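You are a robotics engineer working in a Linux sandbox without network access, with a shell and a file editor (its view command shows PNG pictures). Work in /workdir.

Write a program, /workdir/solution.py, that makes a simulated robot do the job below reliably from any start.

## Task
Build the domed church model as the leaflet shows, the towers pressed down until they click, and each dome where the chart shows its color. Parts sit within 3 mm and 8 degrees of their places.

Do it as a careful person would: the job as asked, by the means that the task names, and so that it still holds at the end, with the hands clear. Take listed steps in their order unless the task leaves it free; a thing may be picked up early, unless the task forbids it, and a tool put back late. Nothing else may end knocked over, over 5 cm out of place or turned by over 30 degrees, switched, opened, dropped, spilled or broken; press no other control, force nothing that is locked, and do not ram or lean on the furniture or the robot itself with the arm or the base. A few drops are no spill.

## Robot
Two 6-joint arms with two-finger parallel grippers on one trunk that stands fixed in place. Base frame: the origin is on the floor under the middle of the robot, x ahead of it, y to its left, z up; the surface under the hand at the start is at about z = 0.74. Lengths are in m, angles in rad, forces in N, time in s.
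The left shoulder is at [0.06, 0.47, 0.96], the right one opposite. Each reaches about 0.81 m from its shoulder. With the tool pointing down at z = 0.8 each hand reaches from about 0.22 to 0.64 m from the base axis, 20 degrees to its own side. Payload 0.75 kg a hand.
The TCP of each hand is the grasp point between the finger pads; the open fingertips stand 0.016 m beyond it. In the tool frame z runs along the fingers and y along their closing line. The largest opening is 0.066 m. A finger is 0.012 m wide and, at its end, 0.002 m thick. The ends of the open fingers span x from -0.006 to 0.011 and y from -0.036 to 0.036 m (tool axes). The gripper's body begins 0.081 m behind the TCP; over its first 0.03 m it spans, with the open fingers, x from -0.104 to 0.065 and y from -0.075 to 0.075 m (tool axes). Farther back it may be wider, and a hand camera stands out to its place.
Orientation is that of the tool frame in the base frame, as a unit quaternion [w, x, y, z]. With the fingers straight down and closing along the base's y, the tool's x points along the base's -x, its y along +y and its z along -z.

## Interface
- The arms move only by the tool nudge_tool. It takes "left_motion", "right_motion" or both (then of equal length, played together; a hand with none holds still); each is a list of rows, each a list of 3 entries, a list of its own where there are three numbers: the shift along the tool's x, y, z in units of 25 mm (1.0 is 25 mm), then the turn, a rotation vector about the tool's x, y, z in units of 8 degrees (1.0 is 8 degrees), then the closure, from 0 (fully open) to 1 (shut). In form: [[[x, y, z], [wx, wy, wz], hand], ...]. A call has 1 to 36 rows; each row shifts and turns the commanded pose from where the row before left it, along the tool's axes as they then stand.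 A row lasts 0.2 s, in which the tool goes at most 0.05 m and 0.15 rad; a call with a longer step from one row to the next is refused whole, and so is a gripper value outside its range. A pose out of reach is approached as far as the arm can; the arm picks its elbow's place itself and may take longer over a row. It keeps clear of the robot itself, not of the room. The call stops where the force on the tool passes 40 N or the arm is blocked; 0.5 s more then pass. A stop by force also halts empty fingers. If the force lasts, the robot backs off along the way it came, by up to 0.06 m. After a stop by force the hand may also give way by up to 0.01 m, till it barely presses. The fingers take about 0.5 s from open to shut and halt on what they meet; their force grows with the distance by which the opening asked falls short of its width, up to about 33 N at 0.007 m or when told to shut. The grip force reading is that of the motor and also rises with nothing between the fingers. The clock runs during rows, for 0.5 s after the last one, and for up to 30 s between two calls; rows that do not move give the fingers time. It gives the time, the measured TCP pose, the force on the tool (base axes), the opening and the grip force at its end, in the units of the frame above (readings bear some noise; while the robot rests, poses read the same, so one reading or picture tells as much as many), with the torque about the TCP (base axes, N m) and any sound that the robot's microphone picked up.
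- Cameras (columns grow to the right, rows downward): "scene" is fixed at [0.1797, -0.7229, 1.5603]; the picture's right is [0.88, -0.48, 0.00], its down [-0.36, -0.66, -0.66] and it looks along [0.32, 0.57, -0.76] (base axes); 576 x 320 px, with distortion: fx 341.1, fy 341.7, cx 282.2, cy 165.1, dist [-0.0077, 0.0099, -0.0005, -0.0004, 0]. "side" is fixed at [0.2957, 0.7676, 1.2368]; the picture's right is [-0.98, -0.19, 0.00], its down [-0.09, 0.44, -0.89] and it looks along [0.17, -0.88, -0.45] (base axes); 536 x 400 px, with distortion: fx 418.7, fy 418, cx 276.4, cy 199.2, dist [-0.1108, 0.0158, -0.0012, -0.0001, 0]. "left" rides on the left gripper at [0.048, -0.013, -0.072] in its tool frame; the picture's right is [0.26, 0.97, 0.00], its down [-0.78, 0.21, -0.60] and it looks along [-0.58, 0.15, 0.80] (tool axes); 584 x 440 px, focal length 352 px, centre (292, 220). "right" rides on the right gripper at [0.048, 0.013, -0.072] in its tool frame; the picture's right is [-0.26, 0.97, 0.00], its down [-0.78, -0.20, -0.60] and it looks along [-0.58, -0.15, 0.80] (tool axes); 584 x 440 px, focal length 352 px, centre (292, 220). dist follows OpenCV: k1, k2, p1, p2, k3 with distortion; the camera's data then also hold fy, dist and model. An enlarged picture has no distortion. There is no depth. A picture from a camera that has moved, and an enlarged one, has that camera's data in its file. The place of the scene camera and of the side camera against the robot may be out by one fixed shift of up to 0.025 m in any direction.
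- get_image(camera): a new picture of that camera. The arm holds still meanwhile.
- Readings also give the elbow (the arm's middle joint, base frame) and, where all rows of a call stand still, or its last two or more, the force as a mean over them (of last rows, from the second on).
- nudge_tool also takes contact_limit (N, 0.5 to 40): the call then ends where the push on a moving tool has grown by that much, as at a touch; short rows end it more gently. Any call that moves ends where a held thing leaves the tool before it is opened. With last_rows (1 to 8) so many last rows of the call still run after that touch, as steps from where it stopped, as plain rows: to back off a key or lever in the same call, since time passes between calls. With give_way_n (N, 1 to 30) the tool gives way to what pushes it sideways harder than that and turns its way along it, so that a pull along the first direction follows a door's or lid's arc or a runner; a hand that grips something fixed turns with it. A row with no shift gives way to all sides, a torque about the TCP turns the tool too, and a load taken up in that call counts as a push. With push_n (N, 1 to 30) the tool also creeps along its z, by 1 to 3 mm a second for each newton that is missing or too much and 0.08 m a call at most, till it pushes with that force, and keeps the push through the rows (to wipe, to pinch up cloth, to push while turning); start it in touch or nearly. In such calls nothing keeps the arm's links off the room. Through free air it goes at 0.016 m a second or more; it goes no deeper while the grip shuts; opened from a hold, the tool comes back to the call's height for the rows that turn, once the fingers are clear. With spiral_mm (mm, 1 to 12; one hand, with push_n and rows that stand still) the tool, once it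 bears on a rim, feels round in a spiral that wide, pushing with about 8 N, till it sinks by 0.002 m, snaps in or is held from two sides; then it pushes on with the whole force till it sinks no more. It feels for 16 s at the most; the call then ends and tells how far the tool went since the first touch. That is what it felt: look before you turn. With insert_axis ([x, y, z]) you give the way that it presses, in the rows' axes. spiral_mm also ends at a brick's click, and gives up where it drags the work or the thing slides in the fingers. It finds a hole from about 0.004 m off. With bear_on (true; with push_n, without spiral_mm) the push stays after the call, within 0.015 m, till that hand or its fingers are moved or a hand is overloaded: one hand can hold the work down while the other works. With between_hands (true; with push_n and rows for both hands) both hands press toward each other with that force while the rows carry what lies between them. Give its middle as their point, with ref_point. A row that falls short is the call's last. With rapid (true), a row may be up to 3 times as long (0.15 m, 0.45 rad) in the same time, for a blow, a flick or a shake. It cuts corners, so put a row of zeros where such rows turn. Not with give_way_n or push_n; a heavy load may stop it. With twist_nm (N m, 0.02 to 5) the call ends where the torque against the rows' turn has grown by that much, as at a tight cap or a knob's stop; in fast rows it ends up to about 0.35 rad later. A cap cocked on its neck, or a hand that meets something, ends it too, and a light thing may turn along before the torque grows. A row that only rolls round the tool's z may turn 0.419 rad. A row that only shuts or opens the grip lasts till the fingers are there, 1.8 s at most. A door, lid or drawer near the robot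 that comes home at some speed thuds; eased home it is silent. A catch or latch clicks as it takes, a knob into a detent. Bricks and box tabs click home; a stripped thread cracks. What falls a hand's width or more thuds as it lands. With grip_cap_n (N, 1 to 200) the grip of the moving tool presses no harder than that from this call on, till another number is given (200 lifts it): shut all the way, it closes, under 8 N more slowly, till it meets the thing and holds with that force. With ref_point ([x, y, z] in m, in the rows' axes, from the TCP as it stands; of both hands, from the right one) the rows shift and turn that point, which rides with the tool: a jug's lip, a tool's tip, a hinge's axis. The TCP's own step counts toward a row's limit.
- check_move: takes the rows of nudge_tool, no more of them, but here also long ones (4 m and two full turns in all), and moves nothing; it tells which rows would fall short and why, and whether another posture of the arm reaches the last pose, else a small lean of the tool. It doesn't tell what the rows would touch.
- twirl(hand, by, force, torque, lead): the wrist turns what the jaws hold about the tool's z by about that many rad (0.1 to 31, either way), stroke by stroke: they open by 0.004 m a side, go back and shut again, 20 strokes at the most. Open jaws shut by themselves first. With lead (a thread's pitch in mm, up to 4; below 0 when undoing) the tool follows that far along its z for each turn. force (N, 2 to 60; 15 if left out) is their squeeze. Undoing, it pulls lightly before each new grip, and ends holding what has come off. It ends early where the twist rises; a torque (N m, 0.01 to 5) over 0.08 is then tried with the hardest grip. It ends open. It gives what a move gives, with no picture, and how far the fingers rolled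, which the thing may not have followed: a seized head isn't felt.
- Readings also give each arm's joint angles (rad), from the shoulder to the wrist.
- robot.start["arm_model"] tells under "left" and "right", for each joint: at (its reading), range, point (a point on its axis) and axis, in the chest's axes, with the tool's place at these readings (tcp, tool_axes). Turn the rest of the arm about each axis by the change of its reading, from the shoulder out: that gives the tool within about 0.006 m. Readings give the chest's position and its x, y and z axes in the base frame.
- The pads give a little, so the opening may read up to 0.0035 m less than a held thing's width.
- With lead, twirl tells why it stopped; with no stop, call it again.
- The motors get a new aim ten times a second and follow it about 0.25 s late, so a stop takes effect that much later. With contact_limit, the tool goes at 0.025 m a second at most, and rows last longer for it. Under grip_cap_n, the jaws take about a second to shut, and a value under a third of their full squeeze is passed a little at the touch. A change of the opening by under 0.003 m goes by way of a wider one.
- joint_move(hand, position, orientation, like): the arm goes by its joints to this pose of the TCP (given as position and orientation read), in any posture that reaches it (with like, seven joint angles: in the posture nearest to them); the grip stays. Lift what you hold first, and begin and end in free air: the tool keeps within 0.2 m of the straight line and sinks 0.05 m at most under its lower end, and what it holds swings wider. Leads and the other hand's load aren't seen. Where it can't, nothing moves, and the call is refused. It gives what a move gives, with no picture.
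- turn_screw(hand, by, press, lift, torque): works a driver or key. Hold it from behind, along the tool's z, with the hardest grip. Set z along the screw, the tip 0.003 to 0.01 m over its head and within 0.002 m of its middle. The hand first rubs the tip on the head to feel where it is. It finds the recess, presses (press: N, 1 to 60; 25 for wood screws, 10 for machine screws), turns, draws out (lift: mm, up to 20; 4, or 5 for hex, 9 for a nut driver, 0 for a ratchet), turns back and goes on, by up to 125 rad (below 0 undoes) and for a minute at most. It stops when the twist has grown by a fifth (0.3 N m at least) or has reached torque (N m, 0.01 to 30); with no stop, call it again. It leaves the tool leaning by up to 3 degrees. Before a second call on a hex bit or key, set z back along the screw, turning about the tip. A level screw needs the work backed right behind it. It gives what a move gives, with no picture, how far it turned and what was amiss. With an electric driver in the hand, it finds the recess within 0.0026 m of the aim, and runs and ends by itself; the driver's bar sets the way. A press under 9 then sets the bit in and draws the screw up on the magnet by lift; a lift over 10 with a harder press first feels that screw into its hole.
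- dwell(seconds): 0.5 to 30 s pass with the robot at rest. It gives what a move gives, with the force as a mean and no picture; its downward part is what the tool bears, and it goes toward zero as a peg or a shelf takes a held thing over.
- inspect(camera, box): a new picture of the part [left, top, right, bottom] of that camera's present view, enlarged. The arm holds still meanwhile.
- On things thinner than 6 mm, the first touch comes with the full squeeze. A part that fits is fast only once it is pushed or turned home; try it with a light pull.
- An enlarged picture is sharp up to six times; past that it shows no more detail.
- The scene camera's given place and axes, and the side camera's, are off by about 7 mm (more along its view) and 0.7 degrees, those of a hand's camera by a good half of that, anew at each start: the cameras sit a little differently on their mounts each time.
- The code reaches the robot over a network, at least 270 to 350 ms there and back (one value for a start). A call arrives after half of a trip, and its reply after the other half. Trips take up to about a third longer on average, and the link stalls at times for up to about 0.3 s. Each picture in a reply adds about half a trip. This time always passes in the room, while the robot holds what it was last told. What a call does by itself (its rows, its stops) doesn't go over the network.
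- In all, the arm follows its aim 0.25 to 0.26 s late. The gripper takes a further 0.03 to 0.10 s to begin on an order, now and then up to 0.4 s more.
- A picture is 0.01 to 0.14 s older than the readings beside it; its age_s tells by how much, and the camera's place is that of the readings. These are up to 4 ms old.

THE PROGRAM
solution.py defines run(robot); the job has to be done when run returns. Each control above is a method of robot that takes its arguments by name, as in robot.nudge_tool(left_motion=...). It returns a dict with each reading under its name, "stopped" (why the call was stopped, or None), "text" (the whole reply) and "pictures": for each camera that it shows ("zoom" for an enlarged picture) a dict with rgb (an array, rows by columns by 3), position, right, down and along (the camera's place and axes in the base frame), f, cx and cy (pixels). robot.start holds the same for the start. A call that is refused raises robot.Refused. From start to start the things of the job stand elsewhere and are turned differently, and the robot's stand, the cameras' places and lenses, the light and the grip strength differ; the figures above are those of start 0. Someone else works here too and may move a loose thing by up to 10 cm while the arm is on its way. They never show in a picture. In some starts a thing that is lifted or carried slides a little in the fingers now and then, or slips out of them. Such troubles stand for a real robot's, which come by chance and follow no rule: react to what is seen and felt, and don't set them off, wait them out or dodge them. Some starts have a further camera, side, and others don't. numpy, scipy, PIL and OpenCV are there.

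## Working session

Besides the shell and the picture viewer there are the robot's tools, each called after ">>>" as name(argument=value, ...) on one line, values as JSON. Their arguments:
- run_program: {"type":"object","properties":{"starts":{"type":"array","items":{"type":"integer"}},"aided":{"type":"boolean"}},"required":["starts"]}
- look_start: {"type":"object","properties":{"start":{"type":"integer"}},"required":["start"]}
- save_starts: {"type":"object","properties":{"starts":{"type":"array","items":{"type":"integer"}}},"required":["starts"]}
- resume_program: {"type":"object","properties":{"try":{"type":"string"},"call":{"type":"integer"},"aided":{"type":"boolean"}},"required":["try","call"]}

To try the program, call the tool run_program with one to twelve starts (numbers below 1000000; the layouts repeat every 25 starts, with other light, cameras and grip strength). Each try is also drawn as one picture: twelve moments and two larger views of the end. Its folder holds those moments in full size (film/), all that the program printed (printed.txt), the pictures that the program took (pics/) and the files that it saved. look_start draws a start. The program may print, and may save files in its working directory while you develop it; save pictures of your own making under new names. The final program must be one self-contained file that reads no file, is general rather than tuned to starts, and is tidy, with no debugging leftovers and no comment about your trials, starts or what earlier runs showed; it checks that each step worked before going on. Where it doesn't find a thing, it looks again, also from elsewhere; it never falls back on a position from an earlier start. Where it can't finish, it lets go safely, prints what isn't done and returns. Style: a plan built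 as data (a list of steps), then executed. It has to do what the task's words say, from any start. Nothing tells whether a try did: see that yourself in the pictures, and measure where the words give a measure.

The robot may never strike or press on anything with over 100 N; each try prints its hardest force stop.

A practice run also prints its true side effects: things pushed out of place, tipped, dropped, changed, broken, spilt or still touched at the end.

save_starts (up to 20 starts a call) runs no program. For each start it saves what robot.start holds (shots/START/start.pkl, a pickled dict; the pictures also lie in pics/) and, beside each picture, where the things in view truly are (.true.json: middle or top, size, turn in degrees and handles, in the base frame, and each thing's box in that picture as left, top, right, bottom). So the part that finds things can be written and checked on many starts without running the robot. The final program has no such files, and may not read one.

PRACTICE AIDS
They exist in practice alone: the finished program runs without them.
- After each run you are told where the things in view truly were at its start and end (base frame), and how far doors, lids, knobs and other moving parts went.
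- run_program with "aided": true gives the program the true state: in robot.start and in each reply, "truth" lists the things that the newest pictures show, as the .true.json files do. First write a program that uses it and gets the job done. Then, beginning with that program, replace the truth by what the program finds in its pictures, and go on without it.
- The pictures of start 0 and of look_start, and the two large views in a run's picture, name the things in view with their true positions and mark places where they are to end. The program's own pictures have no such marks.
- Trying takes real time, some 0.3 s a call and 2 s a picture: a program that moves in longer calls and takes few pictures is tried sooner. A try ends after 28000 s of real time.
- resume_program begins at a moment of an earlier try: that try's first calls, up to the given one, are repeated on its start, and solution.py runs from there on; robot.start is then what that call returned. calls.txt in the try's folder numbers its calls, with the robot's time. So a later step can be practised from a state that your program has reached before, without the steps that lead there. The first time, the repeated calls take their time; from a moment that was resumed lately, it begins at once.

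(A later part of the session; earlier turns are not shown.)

>>> run_program(starts=[49,50,54,60,63,70,71,62], aided=true)

```text
start 49: the program ran to its end; ended at 3411 s after 1538 calls; force stops 0; side effects: none; picture: runs/043_start49/film.png
truly, at the start (base frame, m): church model base middle [0.517, -0.061, 0.763], turned -90.0 degrees; small dome middle [0.705, -0.142, 0.766], turned 144.0 degrees; small dome middle [0.47, -0.256, 0.766], turned -31.0 degrees; small dome middle [0.413, -0.226, 0.766], turned -33.0 degrees; large dome middle [0.449, 0.342, 0.77], turned 135.0 degrees; large dome middle [0.317, -0.083, 0.77], turned 76.0 degrees; large dome middle [0.49, 0.177, 0.77], turned 170.0 degrees; large dome middle [0.337, 0.006, 0.77], turned 55.0 degrees; tent spire middle [0.41, -0.291, 0.773], turned -128.0 degrees; top dome middle [0.551, -0.29, 0.763], turned -95.0 degrees; model tree middle [0.403, 0.174, 0.762], turned 174.0 degrees; short tower middle [0.341, 0.079, 0.767], turned 18.0 degrees; short tower middle [0.504, -0.364, 0.767], turned -98.0 degrees; short tower middle [0.665, 0.049, 0.767], turned 2.0 degrees; short tower middle [0.527, -0.47, 0.767], turned -145.0 degrees; tall tower middle [0.586, 0.348, 0.778], turned -113.0 degrees
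truly, at the end (base frame, m): church model base middle [0.517, -0.06, 0.763], turned -90.0 degrees; small dome middle [0.595, -0.008, 0.846], turned 146.0 degrees; small dome middle [0.455, -0.008, 0.846], turned 13.0 degrees; small dome middle [0.455, -0.148, 0.846], turned -40.0 degrees; large dome middle [0.595, -0.078, 0.872], turned 65.0 degrees; large dome middle [0.525, -0.008, 0.872], turned 32.0 degrees; large dome middle [0.525, -0.148, 0.872], turned 118.0 degrees; large dome middle [0.455, -0.078, 0.872], turned 29.0 degrees; tent spire middle [0.525, -0.078, 0.892], turned -136.0 degrees; top dome middle [0.525, -0.078, 0.939], turned -73.0 degrees; model tree middle [0.425, 0.044, 0.776], turned 156.0 degrees; short tower middle [0.595, -0.148, 0.802], turned -45.0 degrees; short tower middle [0.455, -0.148, 0.802], turned -90.0 degrees; short tower middle [0.455, -0.008, 0.802], turned 1.0 degrees; short tower middle [0.595, -0.008, 0.802], turned -136.0 degrees; tall tower middle [0.455, -0.078, 0.813], turned 45.0 degrees
built; 20; pics; 216; real 3460s cpu 165s mem 319;  283 TROUBLE a pose is out of the arm's reach #21 scores [0.48] u [0.289999; 1061 TROUBLE stopped in row 29 (left hand): the held thing left the tool; t; 2203 TROUBLE the pink dome is not where it was #134 scores [0.27, 0.31, 0.0; The model is built.

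start 50: the program ran to its end; ended at 7595 s after 3503 calls; force stops 1, the hardest at 42 N; side effects: none; picture: runs/043_start50/film.png
truly, at the start (base frame, m): church model base middle [0.461, -0.094, 0.763], turned -90.0 degrees; small dome middle [0.286, -0.046, 0.766], turned 122.0 degrees; small dome middle [0.639, 0.203, 0.766], turned 116.0 degrees; small dome middle [0.554, -0.365, 0.766], turned 155.0 degrees; small dome middle [0.295, -0.129, 0.766], turned 76.0 degrees; large dome middle [0.438, 0.321, 0.77], turned 10.0 degrees; large dome middle [0.645, -0.097, 0.77], turned 43.0 degrees; large dome middle [0.292, 0.085, 0.77], turned 83.0 degrees; large dome middle [0.429, -0.267, 0.77], turned 4.0 degrees; tent spire middle [0.331, -0.312, 0.773], turned -91.0 degrees; top dome middle [0.639, -0.266, 0.763], turned -56.0 degrees; model tree middle [0.37, 0.168, 0.762], turned 149.0 degrees; short tower middle [0.454, 0.15, 0.767], turned 17.0 degrees; short tower middle [0.27, -0.225, 0.767], turned 158.0 degrees; short tower middle [0.31, 0.008, 0.767], turned -88.0 degrees; short tower middle [0.509, -0.27, 0.767], turned 141.0 degrees
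truly, at the end (base frame, m): church model base middle [0.454, -0.09, 0.763], turned -87.0 degrees; small dome middle [0.306, -0.197, 0.766], turned 99.0 degrees; small dome middle [0.536, -0.173, 0.846], turned 63.0 degrees; small dome middle [0.303, -0.029, 0.766], turned -147.0 degrees; small dome middle [0.397, -0.18, 0.846], turned 39.0 degrees; large dome middle [0.3, 0.161, 0.77], turned -9.0 degrees; large dome middle [0.439, -0.073, 0.79], turned 33.0 degrees; large dome middle [0.292, 0.085, 0.77], turned 83.0 degrees; large dome middle [0.429, -0.267, 0.77], turned 4.0 degrees; tent spire middle [0.331, -0.312, 0.773], turned -91.0 degrees; top dome middle [0.639, -0.266, 0.763], turned -56.0 degrees; model tree middle [0.467, 0.117, 0.762], turned 143.0 degrees; short tower middle [0.498, 0.213, 0.767], turned 135.0 degrees; short tower middle [0.397, -0.18, 0.802], turned 138.0 degrees; short tower middle [0.537, -0.173, 0.802], turned -88.0 degrees; short tower middle [0.397, 0.223, 0.767], turned 91.0 degrees
built; 4; pics; 472; real 7688s cpu 536s mem 365;  683 TROUBLE dropped on purpose #47 scores [0.42, 0.41, 0.43] u [0.15999999; 1118 TROUBLE stopped in row 1 (left hand): the held thing left the tool; th; 1298 TROUBLE the central tower is not held as it should be #110 scores [0.5; 1299 TROUBLE stopped in row 1 (left hand): the held thing left the tool; th; 1452 TROUBLE the central tower is not held as it should be #128 scores [0.0; 1452 TROUBLE stopped in row 1 (left hand): the held thing left the tool; th; Not done, or not seen to be: short tower, short tower, tall tower, tall tower, tall tower, tall towe

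start 54: the program ran to its end; ended at 5686 s after 2451 calls; force stops 0; side effects: none; picture: runs/043_start54/film.png
truly, at the start (base frame, m): church model base middle [0.517, 0.039, 0.763], turned -90.0 degrees; small dome middle [0.314, 0.072, 0.766], turned 40.0 degrees; small dome middle [0.56, 0.247, 0.766], turned 27.0 degrees; small dome middle [0.664, -0.231, 0.766], turned 11.0 degrees; small dome middle [0.329, 0.269, 0.766], turned -140.0 degrees; large dome middle [0.344, -0.012, 0.77], turned 116.0 degrees; large dome middle [0.363, -0.116, 0.77], turned -76.0 degrees; large dome middle [0.677, 0.223, 0.77], turned 89.0 degrees; large dome middle [0.516, -0.227, 0.77], turned -113.0 degrees; tent spire middle [0.595, -0.233, 0.773], turned 153.0 degrees; top dome middle [0.586, -0.177, 0.763], turned -118.0 degrees; model tree middle [0.335, 0.337, 0.762], turned 159.0 degrees; short tower middle [0.412, 0.238, 0.767], turned -71.0 degrees; short tower middle [0.359, -0.322, 0.767], turned -136.0 degrees; short tower middle [0.424, 0.315, 0.767], turned 24.0 degrees; short tower middle [0.488, -0.306, 0.767], turned 74.0 degrees
truly, at the end (base frame, m): church model base middle [0.516, 0.04, 0.763], turned -90.0 degrees; small dome middle [0.595, 0.092, 0.846], turned 31.0 degrees; small dome middle [0.595, -0.048, 0.846], turned -30.0 degrees; small dome middle [0.455, 0.092, 0.846], turned 59.0 degrees; small dome middle [0.455, -0.048, 0.846], turned 163.0 degrees; large dome middle [0.595, 0.022, 0.872], turned -116.0 degrees; large dome middle [0.525, 0.092, 0.872], turned -62.0 degrees; large dome middle [0.525, -0.048, 0.872], turned 50.0 degrees; large dome middle [0.455, 0.022, 0.872], turned -87.0 degrees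; tent spire middle [0.525, 0.022, 0.892], turned -180.0 degrees; top dome middle [0.525, 0.022, 0.939], turned -67.0 degrees; model tree middle [0.425, 0.144, 0.776], turned 123.0 degrees; short tower middle [0.595, 0.092, 0.802], turned -90.0 degrees; short tower middle [0.455, -0.048, 0.802], turned -135.0 degrees; short tower middle [0.455, 0.092, 0.802], turned 90.0 degrees; short tower middle [0.595, -0.048, 0.802], turned 45.0 degrees
built; 20; pics; 473; real 5616s cpu 294s mem 321;  486 TROUBLE dropped on purpose #34 scores [0.31, 0.31, 0.31] u [0.43000000; 2056 TROUBLE dropped on purpose #118 scores [0.23, 0.36, 0.24] u [0.2800000; 2359 TROUBLE the red dome is not where it was #142 scores [0.26, 0.11, 0.05; 2517 TROUBLE the red dome is not where it was #160 scores [0.48, 0.1, 0.06]; 2662 TROUBLE the red dome is not where it was #177 scores [0.51, 0.48, 0.07; 2812 TROUBLE the red dome is not where it was #195 scores [0.46, 0.1, 0.07]; The model is built.

start 60: the program ran to its end; ended at 3947 s after 1861 calls; force stops 0; side effects: church dome purple on the floor; picture: runs/043_start60/film.png
truly, at the start (base frame, m): church model base middle [0.517, -0.11, 0.763], turned -90.0 degrees; small dome middle [0.698, -0.275, 0.766], turned 26.0 degrees; small dome middle [0.615, 0.072, 0.766], turned 47.0 degrees; small dome middle [0.489, -0.35, 0.766], turned -106.0 degrees; small dome middle [0.35, 0.099, 0.766], turned -65.0 degrees; large dome middle [0.484, 0.27, 0.77], turned -153.0 degrees; large dome middle [0.353, -0.331, 0.77], turned 128.0 degrees; large dome middle [0.351, 0.025, 0.77], turned 17.0 degrees; large dome middle [0.311, -0.068, 0.77], turned -94.0 degrees; tent spire middle [0.67, -0.11, 0.773], turned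 -47.0 degrees; top dome middle [0.419, -0.334, 0.763], turned 140.0 degrees; model tree middle [0.487, 0.33, 0.762], turned 161.0 degrees; short tower middle [0.405, 0.218, 0.767], turned -108.0 degrees; short tower middle [0.58, -0.325, 0.767], turned -154.0 degrees; short tower middle [0.407, 0.344, 0.767], turned 139.0 degrees; short tower middle [0.521, -0.289, 0.767], turned -46.0 degrees
truly, at the end (base frame, m): church model base middle [0.517, -0.11, 0.763], turned -90.0 degrees; small dome middle [0.595, -0.058, 0.846], turned 32.0 degrees; small dome middle [0.595, -0.198, 0.846], turned -15.0 degrees; small dome middle [0.171, -0.992, 0.013], turned -164.0 degrees; small dome middle [0.455, -0.198, 0.846], turned -85.0 degrees; large dome middle [0.525, -0.058, 0.872], turned -179.0 degrees; large dome middle [0.526, -0.198, 0.872], turned -1.0 degrees; large dome middle [0.455, -0.128, 0.872], turned -115.0 degrees; tent spire middle [0.525, -0.128, 0.892], turned -45.0 degrees; top dome middle [0.525, -0.128, 0.939], turned 163.0 degrees; model tree middle [0.425, -0.006, 0.776], turned 127.0 degrees; short tower middle [0.595, -0.058, 0.802], turned -135.0 degrees; short tower middle [0.595, -0.198, 0.802], turned -45.0 degrees; short tower middle [0.455, -0.198, 0.802], turned -1.0 degrees; short tower middle [0.455, -0.058, 0.802], turned 0.0 degrees; tall tower middle [0.595, -0.128, 0.813], turned 179.0 degrees
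built; 19; pics; 290; real 4015s cpu 215s mem 384;  377 TROUBLE the short tower is not where it was #27 scores [0.0, 0.0, 0.0];  545 TROUBLE stopped in row 1 (right hand): the held thing left the tool; t; 1258 TROUBLE stopped in row 10 (left hand): the held thing left the tool; t; 1567 TROUBLE the tall tower is not held as it should be #117 scores [0.4, 0; 2129 TROUBLE the central tower is not held as it should be #156 scores [0.4; 2712 TROUBLE dropped on purpose #194 scores [0.26, 0.49, 0.34] u [0.1299999; Not done, or not seen to be: purple dome

start 63: the program ran to its end; ended at 3229 s after 1522 calls; force stops 0; side effects: none; picture: runs/043_start63/film.png
truly, at the start (base frame, m): church model base middle [0.467, -0.06, 0.763], turned -90.0 degrees; small dome middle [0.309, -0.159, 0.766], turned 54.0 degrees; small dome middle [0.297, 0.126, 0.766], turned -16.0 degrees; small dome middle [0.294, -0.093, 0.766], turned 15.0 degrees; small dome middle [0.31, -0.011, 0.766], turned -72.0 degrees; large dome middle [0.621, 0.153, 0.77], turned -120.0 degrees; large dome middle [0.281, -0.263, 0.77], turned -174.0 degrees; large dome middle [0.627, -0.025, 0.77], turned 46.0 degrees; large dome middle [0.36, -0.295, 0.77], turned -153.0 degrees; tent spire middle [0.448, -0.337, 0.773], turned 167.0 degrees; top dome middle [0.628, -0.166, 0.763], turned 6.0 degrees; model tree middle [0.387, 0.105, 0.762], turned 75.0 degrees; short tower middle [0.544, 0.377, 0.767], turned -22.0 degrees; short tower middle [0.603, -0.259, 0.767], turned -65.0 degrees; short tower middle [0.378, 0.21, 0.767], turned 101.0 degrees; short tower middle [0.426, -0.426, 0.767], turned -69.0 degrees
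truly, at the end (base frame, m): church model base middle [0.466, -0.06, 0.763], turned -90.0 degrees; small dome middle [0.545, -0.008, 0.846], turned -42.0 degrees; small dome middle [0.545, -0.148, 0.846], turned -53.0 degrees; small dome middle [0.405, -0.008, 0.846], turned 7.0 degrees; small dome middle [0.405, -0.147, 0.846], turned -77.0 degrees; large dome middle [0.545, -0.078, 0.872], turned 179.0 degrees; large dome middle [0.475, -0.008, 0.872], turned 167.0 degrees; large dome middle [0.475, -0.147, 0.872], turned 56.0 degrees; large dome middle [0.405, -0.078, 0.872], turned -133.0 degrees; tent spire middle [0.475, -0.078, 0.892], turned 179.0 degrees; top dome middle [0.475, -0.078, 0.939], turned -30.0 degrees; model tree middle [0.375, 0.044, 0.776], turned 79.0 degrees; short tower middle [0.405, -0.008, 0.802], turned -89.0 degrees; short tower middle [0.545, -0.148, 0.802], turned -89.0 degrees; short tower middle [0.545, -0.008, 0.802], turned 90.0 degrees; short tower middle [0.405, -0.148, 0.802], turned -45.0 degrees
built; 20; pics; 200; real 3330s cpu 155s mem 315;  280 TROUBLE dropped on purpose #23 scores [0.37, 0.39, 0.39] u [0.20000000; 1540 TROUBLE dropped on purpose #94 scores [0.32, 0.54, 0.38] u [0.23000000; The model is built.

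start 70: the program ran to its end; ended at 2992 s after 1409 calls; force stops 0; side effects: none; picture: runs/043_start70/film.png
truly, at the start (base frame, m): church model base middle [0.585, -0.099, 0.763], turned 91.0 degrees; small dome middle [0.439, -0.432, 0.766], turned -109.0 degrees; small dome middle [0.626, 0.248, 0.766], turned -134.0 degrees; small dome middle [0.4, -0.38, 0.766], turned -93.0 degrees; small dome middle [0.351, -0.013, 0.766], turned -17.0 degrees; large dome middle [0.576, 0.07, 0.77], turned -94.0 degrees; large dome middle [0.336, -0.143, 0.77], turned 162.0 degrees; large dome middle [0.425, 0.113, 0.77], turned -65.0 degrees; large dome middle [0.317, -0.442, 0.77], turned -145.0 degrees; tent spire middle [0.409, -0.324, 0.773], turned -77.0 degrees; top dome middle [0.676, -0.284, 0.763], turned -25.0 degrees; model tree middle [0.544, 0.13, 0.762], turned -7.0 degrees; short tower middle [0.401, -0.117, 0.767], turned 55.0 degrees; short tower middle [0.552, -0.366, 0.767], turned 103.0 degrees; short tower middle [0.42, 0.035, 0.767], turned -34.0 degrees; short tower middle [0.58, -0.434, 0.767], turned -53.0 degrees
truly, at the end (base frame, m): church model base middle [0.585, -0.099, 0.763], turned 91.0 degrees; small dome middle [0.439, -0.432, 0.766], turned -109.0 degrees; small dome middle [0.626, 0.248, 0.766], turned -134.0 degrees; small dome middle [0.4, -0.38, 0.766], turned -93.0 degrees; small dome middle [0.351, -0.013, 0.766], turned -17.0 degrees; large dome middle [0.576, 0.07, 0.77], turned -94.0 degrees; large dome middle [0.336, -0.143, 0.77], turned 162.0 degrees; large dome middle [0.425, 0.113, 0.77], turned -65.0 degrees; large dome middle [0.317, -0.442, 0.77], turned -145.0 degrees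; tent spire middle [0.409, -0.324, 0.773], turned -77.0 degrees; top dome middle [0.676, -0.284, 0.763], turned -25.0 degrees; model tree middle [0.544, 0.13, 0.762], turned -7.0 degrees; short tower middle [0.507, -0.153, 0.802], turned 46.0 degrees; short tower middle [0.644, -0.01, 0.802], turned -133.0 degrees; short tower middle [0.647, -0.15, 0.802], turned -44.0 degrees; short tower middle [0.504, -0.013, 0.802], turned 1.0 degrees
built; 6; pics; 303; real 2813s cpu 126s mem 317; 1182 TROUBLE dropped on purpose #66 scores [0.44, 0.46, 0.45] u [0.25999999; 1314 TROUBLE the tall tower is not where it was #83 scores [0.04, 0.03, 0.0; 1449 TROUBLE the tall tower is not where it was #100 scores [0.51, 0.51, 0.; 1574 TROUBLE the tall tower is not where it was #117 scores [0.59, 0.51, 0.; 1709 TROUBLE the tall tower is not where it was #134 scores [0.57, 0.52, 0.; 1832 TROUBLE the tall tower is not where it was #151 scores [0.58, 0.52, 0.; Not done, or not seen to be: tall tower, tall tower, central tower, purple dome, pink dome, yellow d

start 71: the program ran to its end; ended at 5754 s after 2984 calls; force stops 0; side effects: none; picture: runs/043_start71/film.png
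truly, at the start (base frame, m): church model base middle [0.517, -0.061, 0.763], turned -90.0 degrees; small dome middle [0.411, -0.367, 0.766], turned 124.0 degrees; small dome middle [0.582, 0.303, 0.766], turned -175.0 degrees; small dome middle [0.331, -0.279, 0.766], turned -26.0 degrees; small dome middle [0.533, 0.252, 0.766], turned 142.0 degrees; large dome middle [0.359, 0.201, 0.77], turned 180.0 degrees; large dome middle [0.687, -0.39, 0.77], turned 153.0 degrees; large dome middle [0.323, -0.179, 0.77], turned -49.0 degrees; large dome middle [0.622, -0.416, 0.77], turned 149.0 degrees; tent spire middle [0.538, -0.449, 0.773], turned -75.0 degrees; top dome middle [0.672, -0.231, 0.763], turned -73.0 degrees; model tree middle [0.669, 0.252, 0.762], turned -159.0 degrees; short tower middle [0.34, -0.002, 0.767], turned 166.0 degrees; short tower middle [0.452, -0.274, 0.767], turned 164.0 degrees; short tower middle [0.502, 0.125, 0.767], turned -56.0 degrees; short tower middle [0.683, -0.139, 0.767], turned 52.0 degrees
truly, at the end (base frame, m): church model base middle [0.515, -0.06, 0.763], turned -90.0 degrees; small dome middle [0.593, -0.008, 0.846], turned 100.0 degrees; small dome middle [0.508, -0.12, 0.787], turned 38.0 degrees; small dome middle [0.331, -0.279, 0.766], turned -26.0 degrees; small dome middle [0.533, 0.252, 0.766], turned 142.0 degrees; large dome middle [0.359, 0.201, 0.77], turned 180.0 degrees; large dome middle [0.687, -0.39, 0.77], turned 153.0 degrees; large dome middle [0.323, -0.179, 0.77], turned -49.0 degrees; large dome middle [0.622, -0.416, 0.77], turned 149.0 degrees; tent spire middle [0.538, -0.449, 0.773], turned -75.0 degrees; top dome middle [0.672, -0.231, 0.763], turned -73.0 degrees; model tree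 middle [0.669, 0.252, 0.762], turned -159.0 degrees; short tower middle [0.593, -0.148, 0.802], turned 135.0 degrees; short tower middle [0.361, -0.117, 0.767], turned -134.0 degrees; short tower middle [0.435, 0.162, 0.767], turned -134.0 degrees; short tower middle [0.593, -0.008, 0.802], turned 45.0 degrees
built; 4; pics; 350; real 6077s cpu 447s mem 320;  422 TROUBLE dropped on purpose #33 scores [0.42, 0.42, 0.43] u [0.18000000; 1652 TROUBLE dropped on purpose #103 scores [0.3, 0.38, 0.45] u [0.10000000; 1939 TROUBLE stopped in row 2 (right hand): the held thing left the tool; t; Not done, or not seen to be: short tower, short tower, tall tower, tall tower, tall tower, central t

start 62: the program ran to its end; ended at 2820 s after 1290 calls; force stops 0; side effects: none; picture: runs/043_start62/film.png
truly, at the start (base frame, m): church model base middle [0.466, -0.108, 0.763], turned -84.0 degrees; small dome middle [0.28, -0.417, 0.766], turned -65.0 degrees; small dome middle [0.507, 0.192, 0.766], turned 6.0 degrees; small dome middle [0.343, -0.406, 0.766], turned -43.0 degrees; small dome middle [0.35, 0.222, 0.766], turned -161.0 degrees; large dome middle [0.521, 0.302, 0.77], turned 29.0 degrees; large dome middle [0.437, -0.45, 0.77], turned -21.0 degrees; large dome middle [0.503, 0.098, 0.77], turned -116.0 degrees; large dome middle [0.6, -0.407, 0.77], turned 78.0 degrees; tent spire middle [0.284, -0.205, 0.773], turned 33.0 degrees; top dome middle [0.309, -0.314, 0.763], turned -33.0 degrees; model tree middle [0.64, 0.141, 0.762], turned -47.0 degrees; short tower middle [0.332, 0.128, 0.767], turned -163.0 degrees; short tower middle [0.645, -0.034, 0.767], turned -165.0 degrees; short tower middle [0.44, 0.275, 0.767],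 turned -100.0 degrees; short tower middle [0.647, -0.135, 0.767], turned 160.0 degrees
truly, at the end (base frame, m): church model base middle [0.466, -0.108, 0.763], turned -84.0 degrees; small dome middle [0.538, -0.047, 0.846], turned 27.0 degrees; small dome middle [0.554, -0.187, 0.846], turned -17.0 degrees; small dome middle [0.399, -0.063, 0.846], turned -6.0 degrees; small dome middle [0.415, -0.202, 0.846], turned -174.0 degrees; large dome middle [0.664, -0.224, 0.756], turned -70.0 degrees; large dome middle [0.437, -0.45, 0.77], turned -21.0 degrees; large dome middle [0.503, 0.098, 0.77], turned -116.0 degrees; large dome middle [0.6, -0.407, 0.77], turned 78.0 degrees; tent spire middle [0.284, -0.205, 0.773], turned 33.0 degrees; top dome middle [0.309, -0.314, 0.763], turned -33.0 degrees; model tree middle [0.64, 0.141, 0.762], turned -47.0 degrees; short tower middle [0.399, -0.063, 0.802], turned -174.0 degrees; short tower middle [0.415, -0.202, 0.802], turned -174.0 degrees; short tower middle [0.554, -0.187, 0.802], turned -84.0 degrees; short tower middle [0.539, -0.048, 0.802], turned 141.0 degrees
built; 13; pics; 195; real 2752s cpu 132s mem 320;  120 TROUBLE the short tower is not where it was #16 scores [0.0, 0.01, 0.0;  588 TROUBLE dropped on purpose #46 scores [0.51, 0.52, 0.51] u [0.15999999; 2433 TROUBLE dropped on purpose #146 scores [0.06, 0.29, 0.32] u [0.2399999; 2553 TROUBLE no grip gets the red dome to its place #162 scores [0.08, 0.08; 2682 TROUBLE no grip gets the red dome to its place #178 scores [0.57, 0.51; 2804 TROUBLE no grip gets the red dome to its place #194 scores [0.56, 0.52; Not done, or not seen to be: orange dome, green dome, blue dome, red dome, tent spire, tree, gold do
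```

```bash
cd /workdir; pkill -f t_syn.py; grep -c moves /tmp/syn1.txt; grep -B1 TROUBLE /tmp/syn1.txt | cut -c1-260; for n in 49 50 54 60 63 70 71 62; do echo "=== $n"; grep -E "TROUBLE|STOCK|DROP|LOST|LYING|NOT SIT" runs/043_start$n/trace.txt | cut -c1-190 | head -34; done
```

```text
98
   moved short tower [ 395. -313.] [ 468. -280.] at 2
13 039_start15 moves 26 52s (worst 5) tent >T r 10/0 gaps 6,6 c2.4; tent  l 10/0 gaps 6,6 c2.5; TROUBLE no grip gets the tree to its place
--
   moved tall tower [ 563. -324.] [ 489. -383.] at 6
38 039_start15 moves 26 57s (worst 5) tent  l 10/0 gaps 6,6 c2.5; TROUBLE no grip gets the tree to its place
--
   moved central tower [678. 370.] [626. 371.] at 12
63 039_start15 moves 26 50s (worst 5) tent  l 10/0 gaps 6,6 c2.5; TROUBLE no grip gets the tree to its place
=== 49
  92 STOCK #15 base [521. -63.] -90 0 built 20 loose [] missing [] 4 clutter
 283 TROUBLE a pose is out of the arm's reach #21 scores [0.48] u [0.28999999165534973] tool [ 276. -128.  845.] w5.6
 447 STOCK #38 base [520. -63.] -90 0 built 20 loose [] missing [] 5 clutter
1061 TROUBLE stopped in row 29 (left hand): the held thing left the tool; the commanded pose is now the #72 scores [0.41, 0.41, 0.43] u [0.2800000011920929] tool [364.  98. 910.] w0.4
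1168 STOCK #88 base [520. -63.] -90 6 built 14 loose [('tall tower', [484.0, 124.0, 757.0], -38)] missing [] 4 clutter
1358 PICK tall tower LYING [454. 148.] left  lean -9/0 (80/0) cost 2.5
1407 SET DOWN [385.  90.] LYING
1442 PICK tall tower LYING [385.  90.] right  lean 44/1 (-45/0) cost 2.7
2203 TROUBLE the pink dome is not where it was #134 scores [0.27, 0.31, 0.0] u [0.18000000715255737] tool [ 415. -228.  833.] w42.2
2322 STOCK #150 base [520. -63.] -90 12 built 8 loose [] missing [] 4 clutter GONE pink:1.02/5
3397 STOCK #215 base [520. -64.] -90 20 built 0 loose [] missing [] 5 clutter shor:0.47/5
=== 50
  88 STOCK #15 base [459. -96.] -90 0 built 20 loose [] missing [] 5 clutter
DROP tall tower [401. -38. 915.]
 683 TROUBLE dropped on purpose #47 scores [0.42, 0.41, 0.43] u [0.1599999964237213] tool [401. -39. 916.] w66.0
LOST tall tower
 900 STOCK #79 base [459. -97.] -90 5 built 14 loose [] missing [] 6 clutter shor:0.64/3 shor:0.57/5
1118 TROUBLE stopped in row 1 (left hand): the held thing left the tool; the commanded pose is now the  #91 scores [0.36, 0.35, 0.35] u [0.38999998569488525] tool [532. 227. 873.] w0.1
1226 STOCK #107 base [459. -97.] -90 7 built 12 loose [('central tower', [572.0, 284.0, 760.0], 51)] missing [] 3 clutter shor:0.70/3
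1226 PICK central tower LYING [542. 247.] left TIP lean -32/-15 (60/0) cost 4.8
1298 TROUBLE the central tower is not held as it should be #110 scores [0.52, 0.41, 0.42] u [0.17000000178813934] tool [599. 327. 793.] w0.1
1299 TROUBLE stopped in row 1 (left hand): the held thing left the tool; the commanded pose is now the  #110 scores [0.52, 0.41, 0.42] u [0.17000000178813934] tool [598. 327. 794.] w0.1
1401 STOCK #126 base [459. -97.] -90 7 built 12 loose [('central tower', [565.0, 284.0, 760.0], 50)] missing [] 4 clutter shor:0.71/3
1401 PICK central tower LYING [535. 248.] left  lean -29/0 (60/0) cost 3.1
1452 TROUBLE the central tower is not held as it should be #128 scores [0.03, 0.51, 0.45] u [0.14000000059604645] tool [578. 303. 799.] w0.1
1452 TROUBLE stopped in row 1 (left hand): the held thing left the tool; the commanded pose is now the  #128 scores [0.03, 0.51, 0.45] u [0.14000000059604645] tool [579. 303. 801.] w0.1
1555 STOCK #144 base [458. -96.] -90 7 built 12 loose [('central tower', [561.0, 280.0, 760.0], 52)] missing [] 4 clutter shor:0.66/3
1555 PICK central tower LYING [532. 243.] left  lean -29/0 (60/0) cost 2.5
DROP green dome [407. -50. 935.]
2589 TROUBLE dropped on purpose #193 scores [0.33, 0.36, 0.35] u [0.2800000011920929] tool [407. -49. 935.] w65.6
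2692 STOCK #209 base [459. -97.] -90 13 built 6 loose [('green dome', [447.0, -74.0, 789.0], 172)] missing [] 7 clutter
3453 TROUBLE stopped in row 8 (right hand): the force on the tool passed its limit at 42 N (the reading #239 scores [0.44] u [0.12999999523162842] tool [425. 116. 869.] w9.1
3637 STOCK #256 base [459. -96.] -90 4 built 15 loose [('green dome', [447.0, -74.0, 789.0], 172)] missing [] 7 clutter GONE tree:1.10/5 shor:0.46/5 tall:0.60/3
4184 TROUBLE the tall tower is not where it was #283 scores [0.02, 0.01, 0.01] u [0.2199999988079071] tool [346.  78. 860.] w47.8
4303 STOCK #299 base [458. -96.] -90 7 built 12 loose [('green dome', [447.0, -74.0, 789.0], 172)] missing [] 7 clutter tall:0.57/3
4319 TROUBLE the tall tower is not where it was #300 scores [0.02, 0.01, 0.02] u [0.14000000059604645] tool [346.  79. 864.] w48.0
4439 STOCK #316 base [458. -96.] -90 7 built 12 loose [('green dome', [447.0, -74.0, 789.0], 172)] missing [] 7 clutter tall:0.59/3
4462 TROUBLE the tall tower is not where it was #317 scores [0.03, 0.03, 0.02] u [0.14000000059604645] tool [362.  85. 859.] w48.0
4578 STOCK #333 base [459. -97.] -90 7 built 12 loose [('green dome', [447.0, -74.0, 789.0], 172)] missing [] 8 clutter gree:0.53/5 tall:0.57/3
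7260 TROUBLE stopped in row 27 (left hand): the held thing left the tool; the commanded pose is now the #447 scores [0.31, 0.33, 0.33] u [0.3499999940395355] tool [424. 174. 890.] w0.0
7369 STOCK #463 base [453. -92.] -88 4 built 15 loose [('green dome', [447.0, -74.0, 789.0], 172), ('short tower', [415.0, 373.0, 754.0], -123)] missing [] 6 clutter
7369 PICK short tower LYING [430. 396.] left  lean -39/0 (50/0) cost 4.6
=== 54
  95 STOCK #15 base [516.  33.] -91 0 built 20 loose [] missing [] 3 clutter
DROP short tower [511.  60. 855.]
 486 TROUBLE dropped on purpose #34 scores [0.31, 0.31, 0.31] u [0.4300000071525574] tool [508.  58. 853.] w66.0
 597 STOCK #50 base [516.  34.] -91 3 built 17 loose [] missing [] 4 clutter
DROP red dome [490.  73. 930.]
2056 TROUBLE dropped on purpose #118 scores [0.23, 0.36, 0.24] u [0.2800000011920929] tool [491.  73. 926.] w65.9
2162 STOCK #134 base [516.  34.] -91 13 built 7 loose [('red dome', [491.0, 65.0, 793.0], -160)] missing [] 3 clutter
2332 PICK red dome LYING [518.  75.] left TIP lean 23/15 (95/0) cost 5.0
2359 TROUBLE the red dome is not where it was #142 scores [0.26, 0.11, 0.05] u [0.23999999463558197] tool [468.  49. 820.] w18.5
2475 STOCK #158 base [516.  34.] -91 11 built 9 loose [('red dome', [491.0, 65.0, 793.0], -160)] missing [] 3 clutter
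2475 PICK red dome LYING [518.  75.] left TIP lean 23/15 (95/0) cost 6.0
2517 TROUBLE the red dome is not where it was #160 scores [0.48, 0.1, 0.06] u [0.2199999988079071] tool [468.  49. 826.] w18.7
2628 STOCK #176 base [516.  34.] -91 11 built 9 loose [('red dome', [491.0, 65.0, 793.0], -160)] missing [] 4 clutter
2628 PICK red dome LYING [518.  75.] left TIP lean 23/15 (95/0) cost 7.0
2662 TROUBLE the red dome is not where it was #177 scores [0.51, 0.48, 0.07] u [0.15000000596046448] tool [481.  83. 864.] w18.6
2769 STOCK #193 base [516.  34.] -91 11 built 9 loose [('red dome', [491.0, 65.0, 793.0], -160)] missing [] 4 clutter
2769 PICK red dome LYING [518.  75.] left TIP lean 23/15 (95/0) cost 8.0
2812 TROUBLE the red dome is not where it was #195 scores [0.46, 0.1, 0.07] u [0.2199999988079071] tool [468.  48. 823.] w18.6
2928 STOCK #211 base [516.  34.] -91 11 built 9 loose [('red dome', [491.0, 65.0, 793.0], -160)] missing [] 4 clutter
2928 PICK red dome LYING [518.  75.] left TIP lean 23/15 (95/0) cost 9.0
2970 TROUBLE the red dome is not where it was #213 scores [0.47, 0.1, 0.07] u [0.23000000417232513] tool [469.  49. 825.] w18.3
3084 STOCK #229 base [516.  34.] -91 11 built 9 loose [('red dome', [491.0, 65.0, 793.0], -160)] missing [] 4 clutter
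3084 PICK red dome LYING [518.  75.] left TIP lean 23/15 (95/0) cost 10.0
3127 TROUBLE the red dome is not where it was #231 scores [0.48, 0.12, 0.07] u [0.18000000715255737] tool [458.  64. 823.] w19.3
3245 STOCK #247 base [517.  34.] -91 11 built 9 loose [('red dome', [491.0, 65.0, 793.0], -160)] missing [] 4 clutter
3245 PICK red dome LYING [518.  75.] left TIP lean 23/15 (95/0) cost 11.0
3287 TROUBLE the red dome is not where it was #249 scores [0.47, 0.12, 0.05] u [0.1899999976158142] tool [460.  63. 825.] w18.8
3401 STOCK #265 base [516.  34.] -91 11 built 9 loose [('red dome', [491.0, 65.0, 793.0], -160)] missing [] 3 clutter
3401 PICK red dome LYING [518.  75.] left TIP lean 23/15 (95/0) cost 12.0
3439 TROUBLE the red dome is not where it was #267 scores [0.46, 0.1, 0.06] u [0.20000000298023224] tool [460.  67. 827.] w19.1
3554 STOCK #283 base [516.  34.] -91 11 built 9 loose [('red dome', [491.0, 65.0, 793.0], -160)] missing [] 3 clutter
3554 PICK red dome LYING [518.  75.] left TIP lean 23/15 (95/0) cost 13.0
3595 TROUBLE the red dome is not where it was #285 scores [0.46, 0.11, 0.03] u [0.23000000417232513] tool [468.  50. 824.] w18.9
3708 STOCK #301 base [516.  34.] -91 11 built 9 loose [('red dome', [491.0, 65.0, 793.0], -160)] missing [] 3 clutter
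=== 60
  91 STOCK #15 base [ 514. -108.] -90 0 built 20 loose [] missing [] 3 clutter
 377 TROUBLE the short tower is not where it was #27 scores [0.0, 0.0, 0.0] u [0.25] tool [ 570. -327.  845.] w42.5
 495 STOCK #43 base [ 513. -108.] -90 1 built 19 loose [] missing [] 4 clutter GONE shor:1.10/5
 545 TROUBLE stopped in row 1 (right hand): the held thing left the tool; the commanded pose is now the #45 scores [0.34, 0.34, 0.33] u [0.2800000011920929] tool [ 570. -386.  863.] w0.0
 662 STOCK #61 base [ 513. -108.] -90 1 built 19 loose [('short tower', [568.0, -412.0, 754.0], 121)] missing [] 7 clutter
 662 PICK short tower LYING [ 582. -436.] right TIP lean -29/0 (60/0) cost 4.5
1258 TROUBLE stopped in row 10 (left hand): the held thing left the tool; the commanded pose is now the #91 scores [0.39, 0.38, 0.38] u [0.3400000035762787] tool [445.  99. 839.] w0.0
1363 STOCK #107 base [ 514. -108.] -90 4 built 16 loose [] missing [] 5 clutter
1567 TROUBLE the tall tower is not held as it should be #117 scores [0.4, 0.39, 0.39] u [0.30000001192092896] tool [ 627. -395.  831.] w9.0
1727 STOCK #134 base [ 513. -109.] -90 5 built 15 loose [] missing [] 6 clutter
2129 TROUBLE the central tower is not held as it should be #156 scores [0.4, 0.4, 0.39] u [0.2800000011920929] tool [301. -10. 848.] w13.0
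2291 STOCK #173 base [ 514. -108.] -90 8 built 12 loose [] missing [] 5 clutter
DROP purple dome [ 452. -143.  915.]
2712 TROUBLE dropped on purpose #194 scores [0.26, 0.49, 0.34] u [0.12999999523162842] tool [ 449. -143.  913.] w65.6
LOST purple dome
2961 STOCK #226 base [ 513. -109.] -90 11 built 8 loose [] missing [] 5 clutter
3933 STOCK #289 base [ 513. -108.] -90 19 built 0 loose [] missing [] 5 clutter
=== 63
  93 STOCK #15 base [470. -63.] -90 0 built 20 loose [] missing [] 6 clutter
DROP short tower [ 404. -107.  855.]
 280 TROUBLE dropped on purpose #23 scores [0.37, 0.39, 0.39] u [0.20000000298023224] tool [ 404. -106.  855.] w66.0
 397 STOCK #39 base [471. -63.] -90 1 built 19 loose [] missing [] 6 clutter
DROP yellow dome [409. -22. 900.]
1540 TROUBLE dropped on purpose #94 scores [0.32, 0.54, 0.38] u [0.23000000417232513] tool [412. -23. 898.] w65.7
1664 STOCK #110 base [470. -63.] -90 9 built 11 loose [('yellow dome', [451.0, -20.0, 789.0], -31)] missing [] 6 clutter
1757 PICK yellow dome LYING [429.  -7.] left  lean 18/0 (95/0) cost 3.7
1818 SET DOWN [366. 196.] LYING
1969 PICK yellow dome LYING [365. 196.] left  lean -37/-4 (40/0) cost 3.8
3215 STOCK #199 base [470. -62.] -90 20 built 0 loose [] missing [] 5 clutter
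=== 70
  86 STOCK #15 base [584. -95.] 92 0 built 20 loose [] missing [] 6 clutter
DROP tall tower [ 560. -139.  870.]
1182 TROUBLE dropped on purpose #66 scores [0.44, 0.46, 0.45] u [0.25999999046325684] tool [ 560. -137.  868.] w66.1
1292 STOCK #82 base [582. -96.] 92 6 built 14 loose [('tall tower', [564.0, -120.0, 791.0], 83)] missing [] 5 clutter
1292 PICK tall tower LYING [ 560. -158.] right TIP lean 16/-15 (95/0) cost 6.7
1314 TROUBLE the tall tower is not where it was #83 scores [0.04, 0.03, 0.03] u [0.9300000071525574] tool [548. -86. 856.] w23.6
1436 STOCK #99 base [583. -95.] 92 6 built 14 loose [('tall tower', [564.0, -120.0, 791.0], 83)] missing [] 5 clutter
1436 PICK tall tower LYING [ 560. -158.] right TIP lean 16/-15 (95/0) cost 7.6
1449 TROUBLE the tall tower is not where it was #100 scores [0.51, 0.51, 0.03] u [0.11999999731779099] tool [549. -87. 855.] w24.5
1562 STOCK #116 base [583. -96.] 92 6 built 14 loose [('tall tower', [564.0, -120.0, 791.0], 83)] missing [] 5 clutter
1562 PICK tall tower LYING [ 560. -158.] right TIP lean 16/-15 (95/0) cost 8.8
1574 TROUBLE the tall tower is not where it was #117 scores [0.59, 0.51, 0.03] u [0.12999999523162842] tool [549. -86. 856.] w23.6
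1697 STOCK #133 base [583. -96.] 92 6 built 14 loose [('tall tower', [564.0, -120.0, 791.0], 83)] missing [] 6 clutter
1697 PICK tall tower LYING [ 560. -158.] right TIP lean 16/-15 (95/0) cost 9.7
1709 TROUBLE the tall tower is not where it was #134 scores [0.57, 0.52, 0.03] u [0.07999999821186066] tool [550. -88. 859.] w23.9
1822 STOCK #150 base [583. -96.] 92 6 built 14 loose [('tall tower', [564.0, -120.0, 791.0], 83)] missing [] 5 clutter
1822 PICK tall tower LYING [ 560. -158.] right TIP lean 16/-15 (95/0) cost 10.8
1832 TROUBLE the tall tower is not where it was #151 scores [0.58, 0.52, 0.06] u [0.11999999731779099] tool [551. -85. 860.] w23.8
1951 STOCK #167 base [583. -96.] 92 6 built 14 loose [('tall tower', [564.0, -120.0, 791.0], 83)] missing [] 5 clutter
1951 PICK tall tower LYING [ 560. -158.] right TIP lean 16/-15 (95/0) cost 11.8
1963 TROUBLE the tall tower is not where it was #168 scores [0.59, 0.51, 0.03] u [0.10999999940395355] tool [548. -87. 856.] w24.0
2082 STOCK #184 base [583. -95.] 92 6 built 14 loose [('tall tower', [564.0, -120.0, 791.0], 83)] missing [] 4 clutter
2082 PICK tall tower LYING [ 560. -158.] right TIP lean 16/-15 (95/0) cost 12.7
2094 TROUBLE the tall tower is not where it was #185 scores [0.5, 0.51, 0.03] u [0.12999999523162842] tool [549. -89. 854.] w23.6
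2212 STOCK #201 base [583. -95.] 92 6 built 14 loose [('tall tower', [564.0, -120.0, 791.0], 83)] missing [] 4 clutter
2212 PICK tall tower LYING [ 560. -158.] right TIP lean 16/-15 (95/0) cost 13.6
2222 TROUBLE the tall tower is not where it was #202 scores [0.52, 0.52, 0.05] u [0.12999999523162842] tool [551. -86. 859.] w24.0
2346 STOCK #218 base [583. -96.] 92 6 built 14 loose [('tall tower', [564.0, -120.0, 791.0], 83)] missing [] 6 clutter
2346 PICK tall tower LYING [ 560. -158.] right TIP lean 16/-15 (95/0) cost 14.8
2357 TROUBLE the tall tower is not where it was #219 scores [0.51, 0.52, 0.04] u [0.12999999523162842] tool [550. -86. 858.] w24.1
2478 STOCK #235 base [583. -96.] 92 6 built 14 loose [('tall tower', [564.0, -120.0, 791.0], 83)] missing [] 5 clutter
2478 PICK tall tower LYING [ 560. -158.] right TIP lean 16/-15 (95/0) cost 15.7
2490 TROUBLE the tall tower is not where it was #236 scores [0.59, 0.54, 0.03] u [0.11999999731779099] tool [548. -87. 854.] w24.1
2608 STOCK #252 base [583. -95.] 92 6 built 14 loose [('tall tower', [564.0, -120.0, 791.0], 83)] missing [] 4 clutter
=== 71
  90 STOCK #15 base [515. -66.] -91 0 built 20 loose [] missing [] 3 clutter
DROP short tower [ 501. -144.  855.]
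 422 TROUBLE dropped on purpose #33 scores [0.42, 0.42, 0.43] u [0.18000000715255737] tool [ 498. -144.  854.] w65.4
 534 STOCK #49 base [515. -66.] -91 3 built 17 loose [] missing [] 4 clutter
DROP teal dome [ 453. -144.  890.]
1652 TROUBLE dropped on purpose #103 scores [0.3, 0.38, 0.45] u [0.10000000149011612] tool [ 454. -144.  890.] w66.0
1765 STOCK #119 base [514. -66.] -91 10 built 10 loose [('teal dome', [497.0, -122.0, 789.0], 30)] missing [] 4 clutter
1908 PICK teal dome LYING [ 475. -135.] right TIP lean 15/-15 (80/0) cost 7.7
1939 TROUBLE stopped in row 2 (right hand): the held thing left the tool; the commanded pose is now the #127 scores [0.44, 0.31, 0.45] u [0.7099999785423279] tool [ 514. -112.  813.] w22.0
2059 STOCK #143 base [514. -66.] -91 8 built 12 loose [('teal dome', [508.0, -123.0, 786.0], -17)] missing [] 4 clutter GONE teal:1.92/5
=== 62
  94 STOCK #15 base [ 466. -107.] -84 0 built 20 loose [] missing [] 4 clutter
 120 TROUBLE the short tower is not where it was #16 scores [0.0, 0.01, 0.01] u [0.8999999761581421] tool [ 620. -166.  844.] w43.1
 240 STOCK #32 base [ 465. -107.] -84 0 built 20 loose [] missing [] 4 clutter GONE shor:0.87/5
DROP short tower [ 511. -126.  855.]
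 588 TROUBLE dropped on purpose #46 scores [0.51, 0.52, 0.51] u [0.1599999964237213] tool [ 513. -125.  857.] w66.1
 709 STOCK #62 base [ 466. -107.] -84 1 built 19 loose [] missing [] 4 clutter
DROP red dome [ 550. -127.  915.]
2433 TROUBLE dropped on purpose #146 scores [0.06, 0.29, 0.32] u [0.23999999463558197] tool [ 549. -129.  909.] w65.6
2553 STOCK #162 base [ 466. -108.] -84 13 built 7 loose [('red dome', [664.0, -223.0, 755.0], 36)] missing [] 4 clutter
2553 TROUBLE no grip gets the red dome to its place #162 scores [0.08, 0.08, 0.17] u [0.9800000190734863] tool [ 300.  -49. 1050.] w65.6
2682 STOCK #178 base [ 466. -108.] -84 13 built 7 loose [('red dome', [664.0, -223.0, 755.0], 36)] missing [] 6 clutter
2682 TROUBLE no grip gets the red dome to its place #178 scores [0.57, 0.51, 0.52] u [0.11999999731779099] tool [ 300.  -50. 1050.] w65.6
2804 STOCK #194 base [ 465. -108.] -84 13 built 7 loose [('red dome', [664.0, -223.0, 755.0], 36)] missing [] 6 clutter
2804 TROUBLE no grip gets the red dome to its place #194 scores [0.56, 0.52, 0.5] u [0.11999999731779099] tool [ 300.  -49. 1047.] w65.6
```

```bash
cd /workdir; cat dev/see2.py; python dev/see2.py ao 043_start54:141 043_start54:142 043_start70:83 043_start50:283; sed -n '/^ 2[0-9][0-9] /p' runs/043_start49/trace.txt | cut -c1-170 | head -30
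```

```text
exec(open('/workdir/dev/lib2.py').read())
# usage: see2.py mode run:n ...
mode=sys.argv[1]; ims=[]; cache={}
for a in sys.argv[2:]:
    run,n=a.split(':'); run=run if 'start' in run else os.environ.get('R','033')+'_start'+run
    if run not in cache: cache={run:load_run(run)}
    e=cache[run][0][int(n)]; v=view_from(e); r=overlay(v,things_of(e),crop='c' in mode,margin=45)
    for k,im in zip('aob',r):
        if k in mode:
            im=np.ascontiguousarray(im[::-1,::-1]); cv2.putText(im,a,(5,20),0,0.7,(255,0,0),2); ims.append(im)
tile(ims,min(len(ims),3 if len(ims)%3==0 else 4 if len(ims)>4 else 2),scale=1.0 if len(ims)<=6 else 0.75)
 205 PICK short tower  [671.  47.] left TIP lean 55/0 (55/0) cost 4.5
 236   #19 part (-2.0 -0.2 0.1|-0.3 -0.2 -0.8) s0.51 u0.15
 243   #20 part (0.1 -0.6 -0.3|-0.3 -0.3 -0.3) s0.37 u0.29
 257     descend n11 land r-1.0 t-0.7 | end r-1.0 t-0.7 z-1.1 | free 1.0 F0.9
 260     w5.9
 263 SET DOWN [ 311. -220.] 
 283   #21 load [ 0.6 -0.3 -0.7] tilt [-0.2 -3.   0.3] s0.48 w5.6 h53
 283 TROUBLE a pose is out of the arm's reach #21 scores [0.48] u [0.28999999165534973] tool [ 276. -128.  845.] w5.6
 288 SET DOWN [491. 100.] 
 298   #22 load [-0.1 -0.   0.6] tilt [-0.   0.9  0. ] s0.48 w5.6 h53
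```

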